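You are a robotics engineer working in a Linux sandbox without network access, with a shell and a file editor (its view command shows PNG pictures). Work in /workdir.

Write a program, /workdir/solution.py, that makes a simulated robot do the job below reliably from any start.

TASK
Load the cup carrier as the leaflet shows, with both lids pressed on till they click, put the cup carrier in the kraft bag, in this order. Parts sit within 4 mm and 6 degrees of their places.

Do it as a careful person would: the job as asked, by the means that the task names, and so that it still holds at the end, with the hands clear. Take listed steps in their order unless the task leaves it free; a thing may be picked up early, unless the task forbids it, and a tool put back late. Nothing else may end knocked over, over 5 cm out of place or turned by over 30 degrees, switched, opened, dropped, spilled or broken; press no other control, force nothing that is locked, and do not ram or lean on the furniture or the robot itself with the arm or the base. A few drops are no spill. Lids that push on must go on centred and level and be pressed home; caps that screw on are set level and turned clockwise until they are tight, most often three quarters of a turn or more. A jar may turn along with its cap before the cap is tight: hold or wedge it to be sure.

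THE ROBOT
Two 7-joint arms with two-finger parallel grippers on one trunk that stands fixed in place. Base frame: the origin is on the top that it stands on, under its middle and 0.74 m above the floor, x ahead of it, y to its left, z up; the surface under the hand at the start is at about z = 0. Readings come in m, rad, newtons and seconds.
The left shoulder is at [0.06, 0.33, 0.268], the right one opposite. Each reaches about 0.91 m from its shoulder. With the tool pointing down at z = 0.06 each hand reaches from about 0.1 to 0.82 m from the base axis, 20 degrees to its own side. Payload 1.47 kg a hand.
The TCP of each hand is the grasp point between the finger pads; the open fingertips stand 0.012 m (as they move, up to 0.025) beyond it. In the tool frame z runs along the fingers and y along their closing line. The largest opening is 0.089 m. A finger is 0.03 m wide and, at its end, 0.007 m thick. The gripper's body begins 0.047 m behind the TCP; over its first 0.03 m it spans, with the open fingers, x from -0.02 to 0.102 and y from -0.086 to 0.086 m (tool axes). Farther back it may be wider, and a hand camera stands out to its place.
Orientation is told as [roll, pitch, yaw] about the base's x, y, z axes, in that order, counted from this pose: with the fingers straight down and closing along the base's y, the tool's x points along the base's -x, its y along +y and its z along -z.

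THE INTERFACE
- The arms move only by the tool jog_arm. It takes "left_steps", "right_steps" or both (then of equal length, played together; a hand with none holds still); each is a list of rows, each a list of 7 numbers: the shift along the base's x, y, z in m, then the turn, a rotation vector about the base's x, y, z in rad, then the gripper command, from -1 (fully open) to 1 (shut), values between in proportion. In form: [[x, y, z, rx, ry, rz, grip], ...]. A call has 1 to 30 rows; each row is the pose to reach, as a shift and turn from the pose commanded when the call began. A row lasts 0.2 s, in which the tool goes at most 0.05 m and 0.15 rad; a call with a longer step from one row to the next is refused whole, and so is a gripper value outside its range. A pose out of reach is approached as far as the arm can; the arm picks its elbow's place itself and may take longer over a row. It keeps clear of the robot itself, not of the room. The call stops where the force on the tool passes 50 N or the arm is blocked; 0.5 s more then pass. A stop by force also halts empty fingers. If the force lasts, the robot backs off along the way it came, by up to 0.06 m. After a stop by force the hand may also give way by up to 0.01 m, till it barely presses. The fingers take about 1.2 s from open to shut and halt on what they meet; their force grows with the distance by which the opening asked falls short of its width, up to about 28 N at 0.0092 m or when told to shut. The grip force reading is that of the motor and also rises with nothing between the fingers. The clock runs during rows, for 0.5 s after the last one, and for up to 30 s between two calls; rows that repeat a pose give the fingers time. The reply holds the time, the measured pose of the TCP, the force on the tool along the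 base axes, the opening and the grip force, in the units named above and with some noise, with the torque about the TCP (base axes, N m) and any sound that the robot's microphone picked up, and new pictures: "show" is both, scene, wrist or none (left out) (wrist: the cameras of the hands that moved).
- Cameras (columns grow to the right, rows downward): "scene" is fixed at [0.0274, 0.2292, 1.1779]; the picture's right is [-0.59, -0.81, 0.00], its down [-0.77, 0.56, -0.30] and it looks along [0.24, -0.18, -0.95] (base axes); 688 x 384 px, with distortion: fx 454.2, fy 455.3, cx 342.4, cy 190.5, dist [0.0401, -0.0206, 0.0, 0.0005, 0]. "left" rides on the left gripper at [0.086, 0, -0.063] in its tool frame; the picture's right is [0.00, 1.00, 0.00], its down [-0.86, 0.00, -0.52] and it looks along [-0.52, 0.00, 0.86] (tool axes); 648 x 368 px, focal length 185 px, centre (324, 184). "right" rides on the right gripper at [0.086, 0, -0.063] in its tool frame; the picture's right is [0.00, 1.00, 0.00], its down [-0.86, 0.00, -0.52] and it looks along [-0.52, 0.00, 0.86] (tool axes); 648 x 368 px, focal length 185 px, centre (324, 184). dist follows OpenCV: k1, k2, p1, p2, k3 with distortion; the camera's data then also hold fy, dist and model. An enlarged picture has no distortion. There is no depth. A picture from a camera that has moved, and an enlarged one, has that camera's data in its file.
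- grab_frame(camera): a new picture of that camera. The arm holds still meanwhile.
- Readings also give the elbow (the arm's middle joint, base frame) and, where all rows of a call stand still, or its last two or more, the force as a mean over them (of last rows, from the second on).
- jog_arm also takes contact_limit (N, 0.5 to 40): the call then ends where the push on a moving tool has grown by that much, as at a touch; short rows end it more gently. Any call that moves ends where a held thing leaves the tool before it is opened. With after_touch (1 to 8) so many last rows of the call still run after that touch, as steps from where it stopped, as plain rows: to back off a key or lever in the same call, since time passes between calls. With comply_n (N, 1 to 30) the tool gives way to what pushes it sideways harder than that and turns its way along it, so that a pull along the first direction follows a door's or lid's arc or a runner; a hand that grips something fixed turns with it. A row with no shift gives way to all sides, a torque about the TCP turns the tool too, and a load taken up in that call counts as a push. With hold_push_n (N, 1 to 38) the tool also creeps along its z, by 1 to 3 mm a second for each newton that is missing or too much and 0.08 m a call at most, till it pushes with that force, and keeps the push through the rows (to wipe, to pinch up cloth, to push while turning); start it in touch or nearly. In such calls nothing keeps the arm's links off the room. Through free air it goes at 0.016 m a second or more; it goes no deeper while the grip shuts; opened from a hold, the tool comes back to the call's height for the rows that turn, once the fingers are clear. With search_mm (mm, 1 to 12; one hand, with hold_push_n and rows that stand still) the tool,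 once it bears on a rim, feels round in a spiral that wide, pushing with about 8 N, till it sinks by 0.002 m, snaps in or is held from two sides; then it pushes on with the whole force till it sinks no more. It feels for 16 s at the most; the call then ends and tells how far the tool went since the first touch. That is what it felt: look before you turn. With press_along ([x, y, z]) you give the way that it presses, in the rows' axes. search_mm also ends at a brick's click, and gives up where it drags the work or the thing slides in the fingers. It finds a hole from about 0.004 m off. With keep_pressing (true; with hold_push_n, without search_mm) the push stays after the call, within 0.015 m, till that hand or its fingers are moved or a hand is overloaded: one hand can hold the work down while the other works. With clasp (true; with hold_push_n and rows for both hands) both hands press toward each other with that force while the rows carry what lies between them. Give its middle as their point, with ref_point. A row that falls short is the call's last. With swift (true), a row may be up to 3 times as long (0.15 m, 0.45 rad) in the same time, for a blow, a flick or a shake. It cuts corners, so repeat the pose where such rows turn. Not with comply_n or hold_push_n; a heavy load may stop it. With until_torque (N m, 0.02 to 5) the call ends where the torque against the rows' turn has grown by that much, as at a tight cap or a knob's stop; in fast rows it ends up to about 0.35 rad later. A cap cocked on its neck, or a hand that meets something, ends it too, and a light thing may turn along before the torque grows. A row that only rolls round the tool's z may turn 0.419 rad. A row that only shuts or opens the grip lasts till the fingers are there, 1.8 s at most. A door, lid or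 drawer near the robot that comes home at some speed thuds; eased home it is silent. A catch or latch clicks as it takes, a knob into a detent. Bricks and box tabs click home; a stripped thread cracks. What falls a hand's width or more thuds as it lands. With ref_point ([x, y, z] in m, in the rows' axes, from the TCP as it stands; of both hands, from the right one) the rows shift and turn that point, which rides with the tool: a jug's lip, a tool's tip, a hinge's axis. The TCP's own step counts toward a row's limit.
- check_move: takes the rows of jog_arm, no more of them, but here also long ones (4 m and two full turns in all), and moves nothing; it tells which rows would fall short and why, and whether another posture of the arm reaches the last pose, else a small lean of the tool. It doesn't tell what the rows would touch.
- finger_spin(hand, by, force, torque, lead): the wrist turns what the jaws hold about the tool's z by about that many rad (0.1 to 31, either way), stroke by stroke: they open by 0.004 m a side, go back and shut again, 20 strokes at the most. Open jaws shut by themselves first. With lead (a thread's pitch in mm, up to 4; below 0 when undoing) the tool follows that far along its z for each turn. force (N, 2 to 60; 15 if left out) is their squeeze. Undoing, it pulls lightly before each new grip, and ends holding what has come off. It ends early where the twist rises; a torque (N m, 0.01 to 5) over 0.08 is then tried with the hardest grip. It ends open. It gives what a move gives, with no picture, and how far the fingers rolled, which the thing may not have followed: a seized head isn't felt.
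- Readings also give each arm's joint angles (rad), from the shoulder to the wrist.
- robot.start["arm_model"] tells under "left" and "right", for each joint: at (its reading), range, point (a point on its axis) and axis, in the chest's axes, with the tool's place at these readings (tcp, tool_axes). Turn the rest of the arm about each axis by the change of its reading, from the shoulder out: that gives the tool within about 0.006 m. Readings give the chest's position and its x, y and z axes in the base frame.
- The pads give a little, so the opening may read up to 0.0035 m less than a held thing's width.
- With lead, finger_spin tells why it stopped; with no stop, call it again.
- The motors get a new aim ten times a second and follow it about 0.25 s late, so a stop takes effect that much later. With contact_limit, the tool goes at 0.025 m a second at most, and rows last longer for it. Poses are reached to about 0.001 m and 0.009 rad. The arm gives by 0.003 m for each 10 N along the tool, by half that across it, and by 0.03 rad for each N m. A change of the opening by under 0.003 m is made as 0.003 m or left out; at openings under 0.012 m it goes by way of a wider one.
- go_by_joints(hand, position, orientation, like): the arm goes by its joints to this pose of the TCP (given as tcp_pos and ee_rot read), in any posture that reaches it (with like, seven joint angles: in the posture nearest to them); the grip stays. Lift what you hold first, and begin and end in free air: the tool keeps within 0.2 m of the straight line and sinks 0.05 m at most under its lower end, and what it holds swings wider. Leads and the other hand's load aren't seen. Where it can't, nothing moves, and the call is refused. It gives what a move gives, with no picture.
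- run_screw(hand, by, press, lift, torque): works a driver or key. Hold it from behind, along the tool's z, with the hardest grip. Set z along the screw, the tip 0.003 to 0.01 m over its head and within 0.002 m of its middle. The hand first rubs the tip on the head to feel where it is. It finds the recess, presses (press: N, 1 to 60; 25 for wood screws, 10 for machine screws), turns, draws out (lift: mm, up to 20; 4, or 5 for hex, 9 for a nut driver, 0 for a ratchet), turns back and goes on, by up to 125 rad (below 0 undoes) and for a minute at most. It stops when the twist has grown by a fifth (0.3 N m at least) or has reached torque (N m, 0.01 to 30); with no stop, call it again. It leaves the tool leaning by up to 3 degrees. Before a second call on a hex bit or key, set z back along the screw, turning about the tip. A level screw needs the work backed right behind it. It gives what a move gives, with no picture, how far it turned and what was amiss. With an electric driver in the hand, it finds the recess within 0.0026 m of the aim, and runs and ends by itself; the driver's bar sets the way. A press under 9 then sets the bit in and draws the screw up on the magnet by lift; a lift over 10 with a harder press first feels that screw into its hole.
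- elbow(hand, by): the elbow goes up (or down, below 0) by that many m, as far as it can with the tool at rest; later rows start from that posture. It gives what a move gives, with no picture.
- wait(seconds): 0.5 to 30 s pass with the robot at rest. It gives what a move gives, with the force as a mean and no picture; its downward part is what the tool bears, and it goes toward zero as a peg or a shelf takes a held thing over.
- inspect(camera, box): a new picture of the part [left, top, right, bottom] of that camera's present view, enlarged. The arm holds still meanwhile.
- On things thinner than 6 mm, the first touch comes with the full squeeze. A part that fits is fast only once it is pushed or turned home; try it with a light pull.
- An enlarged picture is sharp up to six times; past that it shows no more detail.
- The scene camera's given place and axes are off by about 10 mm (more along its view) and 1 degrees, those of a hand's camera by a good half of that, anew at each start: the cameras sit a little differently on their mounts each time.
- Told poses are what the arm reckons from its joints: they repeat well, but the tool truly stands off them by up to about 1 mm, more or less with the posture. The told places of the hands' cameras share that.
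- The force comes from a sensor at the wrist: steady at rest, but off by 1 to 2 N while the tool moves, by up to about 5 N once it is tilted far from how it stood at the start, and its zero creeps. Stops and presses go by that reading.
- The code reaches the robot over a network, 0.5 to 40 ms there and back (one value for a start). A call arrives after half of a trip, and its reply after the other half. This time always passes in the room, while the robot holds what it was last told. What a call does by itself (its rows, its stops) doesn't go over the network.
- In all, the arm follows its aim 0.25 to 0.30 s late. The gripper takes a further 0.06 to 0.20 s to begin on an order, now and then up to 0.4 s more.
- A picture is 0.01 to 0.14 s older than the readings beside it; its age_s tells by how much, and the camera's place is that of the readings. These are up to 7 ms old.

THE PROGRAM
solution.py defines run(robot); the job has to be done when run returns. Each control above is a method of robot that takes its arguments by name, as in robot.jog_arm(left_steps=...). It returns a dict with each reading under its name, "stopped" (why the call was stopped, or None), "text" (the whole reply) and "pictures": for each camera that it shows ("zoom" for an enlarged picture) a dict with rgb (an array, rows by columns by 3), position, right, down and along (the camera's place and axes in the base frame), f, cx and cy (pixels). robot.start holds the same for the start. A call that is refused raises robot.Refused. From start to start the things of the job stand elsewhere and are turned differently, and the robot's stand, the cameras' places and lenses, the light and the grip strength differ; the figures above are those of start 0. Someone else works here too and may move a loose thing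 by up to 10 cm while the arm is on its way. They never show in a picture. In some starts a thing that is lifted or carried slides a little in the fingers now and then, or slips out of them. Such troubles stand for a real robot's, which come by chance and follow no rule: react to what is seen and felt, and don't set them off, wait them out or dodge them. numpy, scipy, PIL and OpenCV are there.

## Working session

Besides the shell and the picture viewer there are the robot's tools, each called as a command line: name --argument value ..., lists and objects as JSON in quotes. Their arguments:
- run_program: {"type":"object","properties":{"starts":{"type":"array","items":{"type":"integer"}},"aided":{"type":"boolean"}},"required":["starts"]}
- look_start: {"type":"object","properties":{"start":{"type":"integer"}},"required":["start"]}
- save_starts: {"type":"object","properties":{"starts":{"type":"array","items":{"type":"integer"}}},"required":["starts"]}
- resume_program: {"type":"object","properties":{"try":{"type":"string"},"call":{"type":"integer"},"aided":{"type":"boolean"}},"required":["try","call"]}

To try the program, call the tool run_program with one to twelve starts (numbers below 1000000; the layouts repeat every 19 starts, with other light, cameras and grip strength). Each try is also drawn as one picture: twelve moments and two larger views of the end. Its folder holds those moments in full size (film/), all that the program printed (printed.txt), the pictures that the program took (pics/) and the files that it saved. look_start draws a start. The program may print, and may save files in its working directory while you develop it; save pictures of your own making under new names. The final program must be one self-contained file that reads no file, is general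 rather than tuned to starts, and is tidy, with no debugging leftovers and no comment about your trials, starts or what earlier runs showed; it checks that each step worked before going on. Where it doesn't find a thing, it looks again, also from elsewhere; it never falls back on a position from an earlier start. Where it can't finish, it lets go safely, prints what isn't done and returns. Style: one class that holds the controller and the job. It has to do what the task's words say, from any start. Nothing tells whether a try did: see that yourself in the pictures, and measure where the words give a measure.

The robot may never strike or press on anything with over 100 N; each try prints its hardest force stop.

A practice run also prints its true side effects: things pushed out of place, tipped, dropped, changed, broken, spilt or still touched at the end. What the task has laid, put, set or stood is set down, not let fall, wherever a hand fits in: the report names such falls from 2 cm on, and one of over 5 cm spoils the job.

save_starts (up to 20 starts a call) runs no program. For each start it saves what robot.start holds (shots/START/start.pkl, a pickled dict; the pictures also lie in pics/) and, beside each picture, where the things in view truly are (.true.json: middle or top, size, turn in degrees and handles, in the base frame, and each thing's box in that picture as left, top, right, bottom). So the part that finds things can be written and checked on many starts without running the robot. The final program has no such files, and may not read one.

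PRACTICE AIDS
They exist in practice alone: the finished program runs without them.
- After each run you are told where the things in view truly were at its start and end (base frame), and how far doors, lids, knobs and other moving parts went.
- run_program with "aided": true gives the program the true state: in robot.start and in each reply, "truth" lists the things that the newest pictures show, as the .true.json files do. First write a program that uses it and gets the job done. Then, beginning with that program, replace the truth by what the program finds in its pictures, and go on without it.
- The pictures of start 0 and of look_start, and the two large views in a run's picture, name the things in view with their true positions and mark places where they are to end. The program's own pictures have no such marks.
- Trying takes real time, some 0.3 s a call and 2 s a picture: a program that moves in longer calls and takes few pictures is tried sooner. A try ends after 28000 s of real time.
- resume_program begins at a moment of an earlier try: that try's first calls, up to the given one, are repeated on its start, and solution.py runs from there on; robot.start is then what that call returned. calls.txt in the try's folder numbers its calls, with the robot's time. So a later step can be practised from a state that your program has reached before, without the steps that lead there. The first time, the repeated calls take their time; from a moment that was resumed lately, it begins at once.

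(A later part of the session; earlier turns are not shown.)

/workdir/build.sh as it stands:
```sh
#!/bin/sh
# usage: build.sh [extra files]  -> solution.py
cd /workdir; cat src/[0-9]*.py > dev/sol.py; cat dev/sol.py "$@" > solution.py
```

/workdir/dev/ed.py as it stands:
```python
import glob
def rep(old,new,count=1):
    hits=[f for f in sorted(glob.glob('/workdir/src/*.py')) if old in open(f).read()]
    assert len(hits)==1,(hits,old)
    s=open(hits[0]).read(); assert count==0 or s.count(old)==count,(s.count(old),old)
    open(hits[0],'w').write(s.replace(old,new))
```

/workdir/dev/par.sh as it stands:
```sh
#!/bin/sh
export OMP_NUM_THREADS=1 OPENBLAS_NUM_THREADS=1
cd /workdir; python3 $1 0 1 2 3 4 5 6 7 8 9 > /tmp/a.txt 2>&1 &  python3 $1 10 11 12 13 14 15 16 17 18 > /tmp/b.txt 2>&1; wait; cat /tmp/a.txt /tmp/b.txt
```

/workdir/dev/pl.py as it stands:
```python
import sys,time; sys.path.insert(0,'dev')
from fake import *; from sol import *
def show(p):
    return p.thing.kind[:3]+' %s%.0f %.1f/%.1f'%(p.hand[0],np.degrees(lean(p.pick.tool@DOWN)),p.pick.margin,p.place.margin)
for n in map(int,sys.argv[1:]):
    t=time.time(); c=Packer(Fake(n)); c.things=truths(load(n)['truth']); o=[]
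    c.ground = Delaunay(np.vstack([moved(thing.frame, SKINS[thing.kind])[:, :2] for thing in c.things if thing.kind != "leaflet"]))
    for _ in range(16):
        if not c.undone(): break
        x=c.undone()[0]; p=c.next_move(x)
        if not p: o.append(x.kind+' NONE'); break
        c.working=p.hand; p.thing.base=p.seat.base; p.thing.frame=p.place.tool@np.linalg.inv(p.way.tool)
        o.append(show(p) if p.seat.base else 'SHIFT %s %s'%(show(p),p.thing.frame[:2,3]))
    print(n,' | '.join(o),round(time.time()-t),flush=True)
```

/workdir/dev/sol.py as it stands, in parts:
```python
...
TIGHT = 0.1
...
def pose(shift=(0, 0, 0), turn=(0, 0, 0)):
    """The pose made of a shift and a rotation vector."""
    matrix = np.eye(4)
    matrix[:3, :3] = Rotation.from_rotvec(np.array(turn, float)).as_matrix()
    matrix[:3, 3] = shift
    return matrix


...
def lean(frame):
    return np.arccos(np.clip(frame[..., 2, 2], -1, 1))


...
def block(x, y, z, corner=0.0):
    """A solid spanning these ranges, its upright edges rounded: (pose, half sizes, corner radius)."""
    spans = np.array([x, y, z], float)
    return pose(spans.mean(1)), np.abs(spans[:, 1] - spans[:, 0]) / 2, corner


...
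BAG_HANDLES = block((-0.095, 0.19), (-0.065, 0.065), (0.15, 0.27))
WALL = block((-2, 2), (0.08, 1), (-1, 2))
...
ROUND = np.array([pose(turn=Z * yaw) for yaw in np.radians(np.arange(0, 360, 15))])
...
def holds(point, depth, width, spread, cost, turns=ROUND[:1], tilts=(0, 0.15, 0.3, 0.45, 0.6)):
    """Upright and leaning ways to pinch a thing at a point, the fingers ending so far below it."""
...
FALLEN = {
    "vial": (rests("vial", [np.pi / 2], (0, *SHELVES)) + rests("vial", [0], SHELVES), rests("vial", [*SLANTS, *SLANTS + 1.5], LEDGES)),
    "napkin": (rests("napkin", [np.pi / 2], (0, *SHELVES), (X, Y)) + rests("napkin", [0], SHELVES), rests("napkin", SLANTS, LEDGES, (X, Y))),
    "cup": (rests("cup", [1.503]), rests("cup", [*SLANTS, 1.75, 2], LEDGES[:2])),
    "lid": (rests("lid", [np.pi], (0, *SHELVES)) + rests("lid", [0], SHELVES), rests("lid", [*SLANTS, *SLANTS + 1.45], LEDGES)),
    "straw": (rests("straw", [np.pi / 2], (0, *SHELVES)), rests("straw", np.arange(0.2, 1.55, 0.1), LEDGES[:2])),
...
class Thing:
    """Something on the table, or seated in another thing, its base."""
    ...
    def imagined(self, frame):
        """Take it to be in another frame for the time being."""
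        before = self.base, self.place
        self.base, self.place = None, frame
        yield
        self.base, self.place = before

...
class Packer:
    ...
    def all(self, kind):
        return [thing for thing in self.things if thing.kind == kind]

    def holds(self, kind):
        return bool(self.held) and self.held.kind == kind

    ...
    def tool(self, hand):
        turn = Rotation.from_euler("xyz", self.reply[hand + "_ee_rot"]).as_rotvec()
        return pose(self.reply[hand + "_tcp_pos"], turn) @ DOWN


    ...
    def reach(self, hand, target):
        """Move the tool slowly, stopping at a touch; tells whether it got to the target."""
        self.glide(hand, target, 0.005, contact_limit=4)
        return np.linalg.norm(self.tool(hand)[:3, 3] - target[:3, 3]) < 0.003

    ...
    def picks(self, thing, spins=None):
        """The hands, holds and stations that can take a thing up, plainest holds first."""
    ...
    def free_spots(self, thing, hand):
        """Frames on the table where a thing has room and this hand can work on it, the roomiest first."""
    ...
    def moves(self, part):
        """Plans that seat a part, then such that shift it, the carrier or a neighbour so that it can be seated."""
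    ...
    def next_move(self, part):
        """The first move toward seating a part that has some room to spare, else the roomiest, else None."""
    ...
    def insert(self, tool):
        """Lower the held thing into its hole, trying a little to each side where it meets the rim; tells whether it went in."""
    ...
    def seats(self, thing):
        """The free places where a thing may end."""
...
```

```bash
cd /workdir; python3 - <<'E'
import sys; sys.path.insert(0,'dev')
from ed import rep
rep('''BAG_HANDLES = block((-0.095, 0.19), (-0.065, 0.065), (0.15, 0.27))
''','''BAG_HANDLES = block((-0.095, 0.19), (-0.065, 0.065), (0.15, 0.27))
# The near handle leans over the opening, where a finger could hook it. Eased upright, it is stiff from above.
LEANING_HANDLE, UPRIGHT_HANDLE = (block((-0.095, tip), (-0.05, 0.05), (0.16, 0.29)) for tip in (0.005, -0.05))
''')
rep('''        extra = {"leaflet": [WALL], "bag": [] if bagging else [BAG_HANDLES]}
''','''        extra = {"leaflet": [WALL], "bag": [BAG_HANDLES if not bagging else UPRIGHT_HANDLE if into_bag else LEANING_HANDLE]}
''')
rep('''SPINS = dict.fromkeys(("napkin", "carrier"), ROUND[::12])''','''SPINS = {"napkin": ROUND[::12], "carrier": ROUND[:1]}''')
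rep('''SPINS.get(thing.kind, ROUND)[:1 if thing.kind == "carrier" else None] if spins''','''SPINS.get(thing.kind, ROUND) if spins''')
rep('''holds((0, -0.014, 0.165), 0.011, 0.006''','''holds((0, -0.014, 0.163), 0.016, 0.006''')
rep('''            return [Thing(thing.kind, pose((x, 0, 0.001), Z * np.pi / 2), self.all("bag")[0]) for x in (0, 0.012)]
''','''            return [Thing(thing.kind, BAG_SEAT, self.all("bag")[0])]
''')
rep('''# The carrier comes down between the bag's handles and eases aside the one that leans over the opening.
BAG_ENTRY = np.array([(0.075, 0, 0.29), (0.075, 0, 0.235), (-0.01, 0, 0.265),''','''# The carrier comes down between the bag's handles and eases the near one aside, its straws turned away from it.
BAG_SEAT = pose((0.012, 0, 0.001), -Z * np.pi / 2)
BAG_ENTRY = np.array([(0.063, 0, 0.29), (0.063, 0, 0.235), (-0.012, 0, 0.265),''')
rep('''        """Let the held thing down until it bears on something; tells whether that is at this tool pose, or a slide's length above."""
        self.reach(self.working, pose(-Z * 0.0025) @ tool)
        return self.tool(self.working)[2, 3] - tool[2, 3] < 0.012
''','''        """Let the held thing down until it bears on something; tells whether that is at this tool pose, or a slide's length above.

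        A slide in the fingers feels like a touch, so a touch higher up has to come twice.
        """
        for _ in range(2):
            self.reach(self.working, pose(-Z * 0.0025) @ tool)
            if self.tool(self.working)[2, 3] - tool[2, 3] < 0.012:
                return True
        return False
''')
rep('''        for spot, rest in product(spots, ROUND[::4] @ FALLEN[thing.kind][0][0] if lying else ROUND[:1]):
            shift = self.plan(thing, [Thing(thing.kind, spot @ rest)], picks, ROUND[:1 if thing.kind == "carrier" else None])
            if shift and part:
                with thing.imagined(shift.place.tool @ np.linalg.inv(shift.way.tool)):
                    stands = islice(self.free_spots(part, shift.hand), 2 * (lean(part.frame) > 0.15 and part.kind != "straw"))
                    then = self.plan(part, self.seats(part) + [Thing(part.kind, stand) for stand in stands], self.picks(part))
            if shift and (not part or then and then.margin > 1.9 * TIGHT):
                return shift
            if shift and then:
                shift.margin = min(shift.margin, 0.85 * then.margin)
                tight.append(shift)
''','''        for spot, rest in product(spots, ROUND[self.chance.integers(4)::4] @ FALLEN[thing.kind][0][0] if lying else ROUND[:1]):
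            shift = self.plan(thing, [Thing(thing.kind, spot @ rest)], picks, ROUND[:1 if thing.kind == "carrier" else None])
            ahead = shift and min(shift.place.margin, 0.85 * self.margin_after(shift, part) if part else 1)
            if ahead:
                shift.margin = min(shift.margin, ahead)
                if ahead > ROOMY:
                    return shift
                tight.append(shift)
''')
rep('''    def plan_shift(self, thing, picks, part=None, lying=False):
''','''    def margin_after(self, shift, part):
        """The margin with which a part could be loaded after a shift, or stood up if it lies."""
        with shift.thing.imagined(shift.place.tool @ np.linalg.inv(shift.way.tool)):
            stands = islice(self.free_spots(part, shift.hand), 2 * (lean(part.frame) > 0.15 and part.kind != "straw"))
            plan = self.plan(part, self.seats(part) + [Thing(part.kind, stand) for stand in stands], self.picks(part))
        return plan.margin if plan else 0

    def plan_shift(self, thing, picks, part=None, lying=False):
''')
rep('''        """A plan that brings a thing to a free spot, or None.

        If a part is given, it has to be one after which that part can be loaded, or stood up if it lies.
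        """
''','''        """A plan that brings a thing to a free spot, or None. If a part is given, the shift has to help that part on."""
''')
rep('''TIGHT = 0.1
''','''TIGHT, ROOMY = 0.1, 0.17
''')
rep('''    def next_move(self, part):
        """The first move toward seating a part that has some room to spare, else the roomiest, else None."""
        tight = []
        for plan in filter(None, self.moves(part)):
            if plan.margin > (1 if self.held else 1.7) * TIGHT:
''','''    def next_move(self, part):
        """The first move toward seating a part that has some room to spare, else the roomiest, else None.

        The more tries the part has taken, the less room will do.
        """
        tight, enough = [], min(TIGHT if self.held else ROOMY, ROOMY - 0.02 * max(self.tries[part] - 2, 0))
        for plan in filter(None, self.moves(part)):
            if plan.margin > max(enough, 0):
''')
rep('''        tries = Counter()
''','')
rep('''if not tries[part]:''','''if not self.tries[part]:''')
rep('''            tries[part] += 1
            if tries[part] > 14:''','''            self.tries[part] += 1
            if self.tries[part] > 14:''')
rep('''        self.vouched, self.failures = [], []
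        self.chance''','''        self.vouched, self.failures, self.tries = [], [], Counter()
        self.chance''')
E
./build.sh dev/trace.py; sh dev/par.sh dev/pl.py
```

```text
0 via l17 1.0/1.0 | via l26 1.0/1.0 | nap l34 0.6/0.5 | cup l0 1.0/0.9 | cup l0 1.0/0.8 | lid l0 1.0/0.8 | lid r0 0.8/0.8 | str l0 1.0/1.0 | str l0 1.0/1.0 | car r17 1.0/0.9 16
1 via l17 1.0/1.0 | via r0 1.0/0.4 | nap r34 0.6/0.5 | cup r0 1.0/0.9 | cup r0 0.9/0.9 | lid l9 1.0/0.8 | lid l0 1.0/0.8 | str l0 1.0/1.0 | str r0 1.0/0.7 | car r17 1.0/0.9 21
2 via l17 1.0/1.0 | via l0 1.0/0.4 | nap l34 0.6/0.5 | cup l0 1.0/0.9 | cup l0 1.0/0.9 | SHIFT car l0 1.0/1.0 [0.32 0.22] | lid l26 0.7/0.8 | lid l26 0.5/0.8 | str l0 1.0/1.0 | str l0 0.9/1.0 | car r17 1.0/0.9 36
3 via l17 1.0/1.0 | via l34 1.0/0.5 | SHIFT car l0 1.0/1.0 [0.4  0.14] | nap l34 0.6/0.5 | cup l0 1.0/0.9 | cup l0 1.0/0.9 | lid l34 1.0/0.8 | lid l0 1.0/0.8 | str l0 1.0/1.0 | str l0 1.0/1.0 | SHIFT car l0 1.0/1.0 [0.26 0.16] | car r17 1.0/0.9 23
4 via l17 1.0/1.0 | via l17 1.0/1.0 | nap r34 0.5/0.5 | SHIFT car r0 1.0/1.0 [0.18 0.04] | cup r0 0.9/0.9 | cup r0 1.0/0.9 | lid r0 1.0/0.8 | lid r0 0.7/0.8 | str r17 1.0/1.0 | str r0 0.8/1.0 | car r17 1.0/0.9 28
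5 via l17 1.0/1.0 | via l17 1.0/1.0 | nap l34 0.5/0.5 | cup l0 1.0/0.9 | cup l17 1.0/1.0 | lid l0 1.0/0.8 | lid l0 1.0/0.8 | str l0 1.0/1.0 | str l0 1.0/1.0 | car r17 1.0/0.9 14
6 via r17 0.9/1.0 | SHIFT car r0 1.0/1.0 [0.28 0.02] | via l17 1.0/1.0 | nap l34 0.4/0.5 | cup l0 1.0/0.9 | cup l0 1.0/0.9 | lid r9 0.9/0.8 | lid l0 1.0/0.8 | str l0 1.0/1.0 | str l0 1.0/1.0 | car r17 1.0/0.9 25
7 via l17 1.0/1.0 | via l0 0.3/0.4 | nap l34 0.6/0.4 | cup l0 1.0/0.9 | cup l0 1.0/0.9 | lid r9 0.7/0.8 | lid l17 1.0/0.8 | str l0 1.0/1.0 | str l0 1.0/0.8 | car r17 1.0/0.9 14
8 via l17 1.0/1.0 | via l9 1.0/0.6 | nap l34 0.6/0.5 | cup l17 0.9/1.0 | cup l0 1.0/0.8 | lid l0 1.0/0.8 | lid l0 1.0/0.8 | str l0 1.0/1.0 | str r0 1.0/1.0 | car r17 1.0/0.9 20
9 via l17 1.0/1.0 | via l17 1.0/1.0 | nap l34 0.6/0.5 | cup l0 1.0/0.9 | cup l0 1.0/0.5 | lid l0 1.0/0.8 | lid r17 0.4/0.8 | str r0 1.0/1.0 | str r0 1.0/1.0 | car r17 1.0/0.9 15
10 via l26 0.3/1.0 | via l0 1.0/0.4 | nap l34 0.6/0.5 | cup l0 1.0/0.9 | cup l0 1.0/0.9 | lid l0 1.0/0.8 | lid l0 1.0/0.8 | str l0 1.0/1.0 | str r9 1.0/0.9 | car r17 1.0/0.9 17
11 via l17 1.0/1.0 | via l0 1.0/0.4 | nap l34 0.6/0.5 | cup r0 1.0/0.9 | cup l0 1.0/0.9 | lid l0 1.0/0.8 | lid l0 1.0/0.8 | str l0 1.0/1.0 | str l0 1.0/1.0 | car r17 1.0/0.9 12
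12 via l17 1.0/1.0 | via r0 1.0/0.3 | SHIFT car r0 1.0/1.0 [ 0.36 -0.2 ] | nap r34 0.5/0.5 | cup r0 1.0/0.9 | cup r9 0.9/1.0 | lid l0 0.5/0.8 | lid l0 0.9/0.8 | str l0 1.0/1.0 | str r0 1.0/1.0 | car r17 1.0/0.9 26
13 via l26 1.0/0.8 | SHIFT car l0 1.0/1.0 [0.24 0.06] | via l17 1.0/1.0 | SHIFT nap l41 0.1/1.0 [0.36 0.32] | nap l17 1.0/0.2 | cup l0 1.0/0.9 | cup l0 1.0/0.9 | lid r0 0.6/0.8 | lid l0 1.0/0.8 | str l0 1.0/1.0 | str l0 1.0/1.0 | car r17 1.0/0.9 113
14 via l17 1.0/0.9 | via l17 1.0/1.0 | nap l34 0.6/0.5 | cup l0 1.0/0.9 | cup l0 1.0/0.5 | lid l0 1.0/0.8 | lid r9 0.9/0.8 | str l0 1.0/1.0 | str l0 1.0/1.0 | car r17 1.0/0.9 15
15 via l17 1.0/1.0 | via l17 1.0/1.0 | nap l34 0.6/0.5 | cup l0 0.9/0.7 | cup l0 1.0/0.9 | lid l0 1.0/0.8 | lid l26 0.6/0.8 | str l0 1.0/1.0 | str l0 1.0/1.0 | car r17 1.0/0.9 17
16 via l17 1.0/1.0 | via l0 1.0/0.4 | nap l34 0.6/0.5 | cup l0 1.0/0.9 | cup l9 1.0/0.5 | lid l26 1.0/0.8 | lid l0 1.0/0.8 | str l0 1.0/1.0 | str l0 1.0/1.0 | car r17 1.0/0.9 17
17 via l17 1.0/1.0 | via l17 1.0/1.0 | nap l34 0.6/0.5 | SHIFT car r9 0.3/1.0 [ 0.2  -0.16] | cup r0 1.0/0.9 | cup r9 1.0/1.0 | lid r0 0.5/0.8 | lid r0 1.0/0.8 | str r0 1.0/1.0 | str r0 1.0/1.0 | car r17 0.4/0.9 31
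18 via l26 1.0/1.0 | via l17 1.0/1.0 | nap l34 0.7/0.5 | cup l0 1.0/0.9 | cup l0 1.0/0.9 | lid l0 1.0/0.8 | lid r0 0.7/0.8 | str r0 1.0/1.0 | str r0 1.0/1.0 | car r17 1.0/0.9 15
```

```bash
cd /workdir && ls && ls src dev && wc -l src/* && ./build.sh dev/trace.py && ls runs | tail -5
```

```text
build.sh
cams.py
data
dev
ov.py
pics
runs
shots
solution.py
src
start0
dev:
b2.py
ba0.py
ba1.py
base.py
c1.py
d1.py
drop.py
e1.py
e2.py
e3.py
e4.py
e5.py
e6.py
ed.py
errs.py
fake.py
g1.py
grid.py
kin.py
leaf.py
lidexp.py
lidexp2.py
m1.py
m2.py
m3.py
mc.py
ovl.py
p1.py
par.sh
par2.sh
pics.py
pl.py
resume.py
s1.py
sheet.py
show.py
sol.py
tilts.py
tr.sh
trace.py
why.py
x5r.npy

src:
00_head.py
10_things.py
12_edges.py
15_class.py
20_kin.py
30_motion.py
40_plan.py
50_see.py
60_find.py
70_job.py
  190 src/00_head.py
   95 src/10_things.py
  146 src/12_edges.py
   98 src/15_class.py
   97 src/20_kin.py
  162 src/30_motion.py
  205 src/40_plan.py
  206 src/50_see.py
  182 src/60_find.py
  326 src/70_job.py
 1707 total
051_start123
052_start114
053_start114
054_start114
055_start114
```

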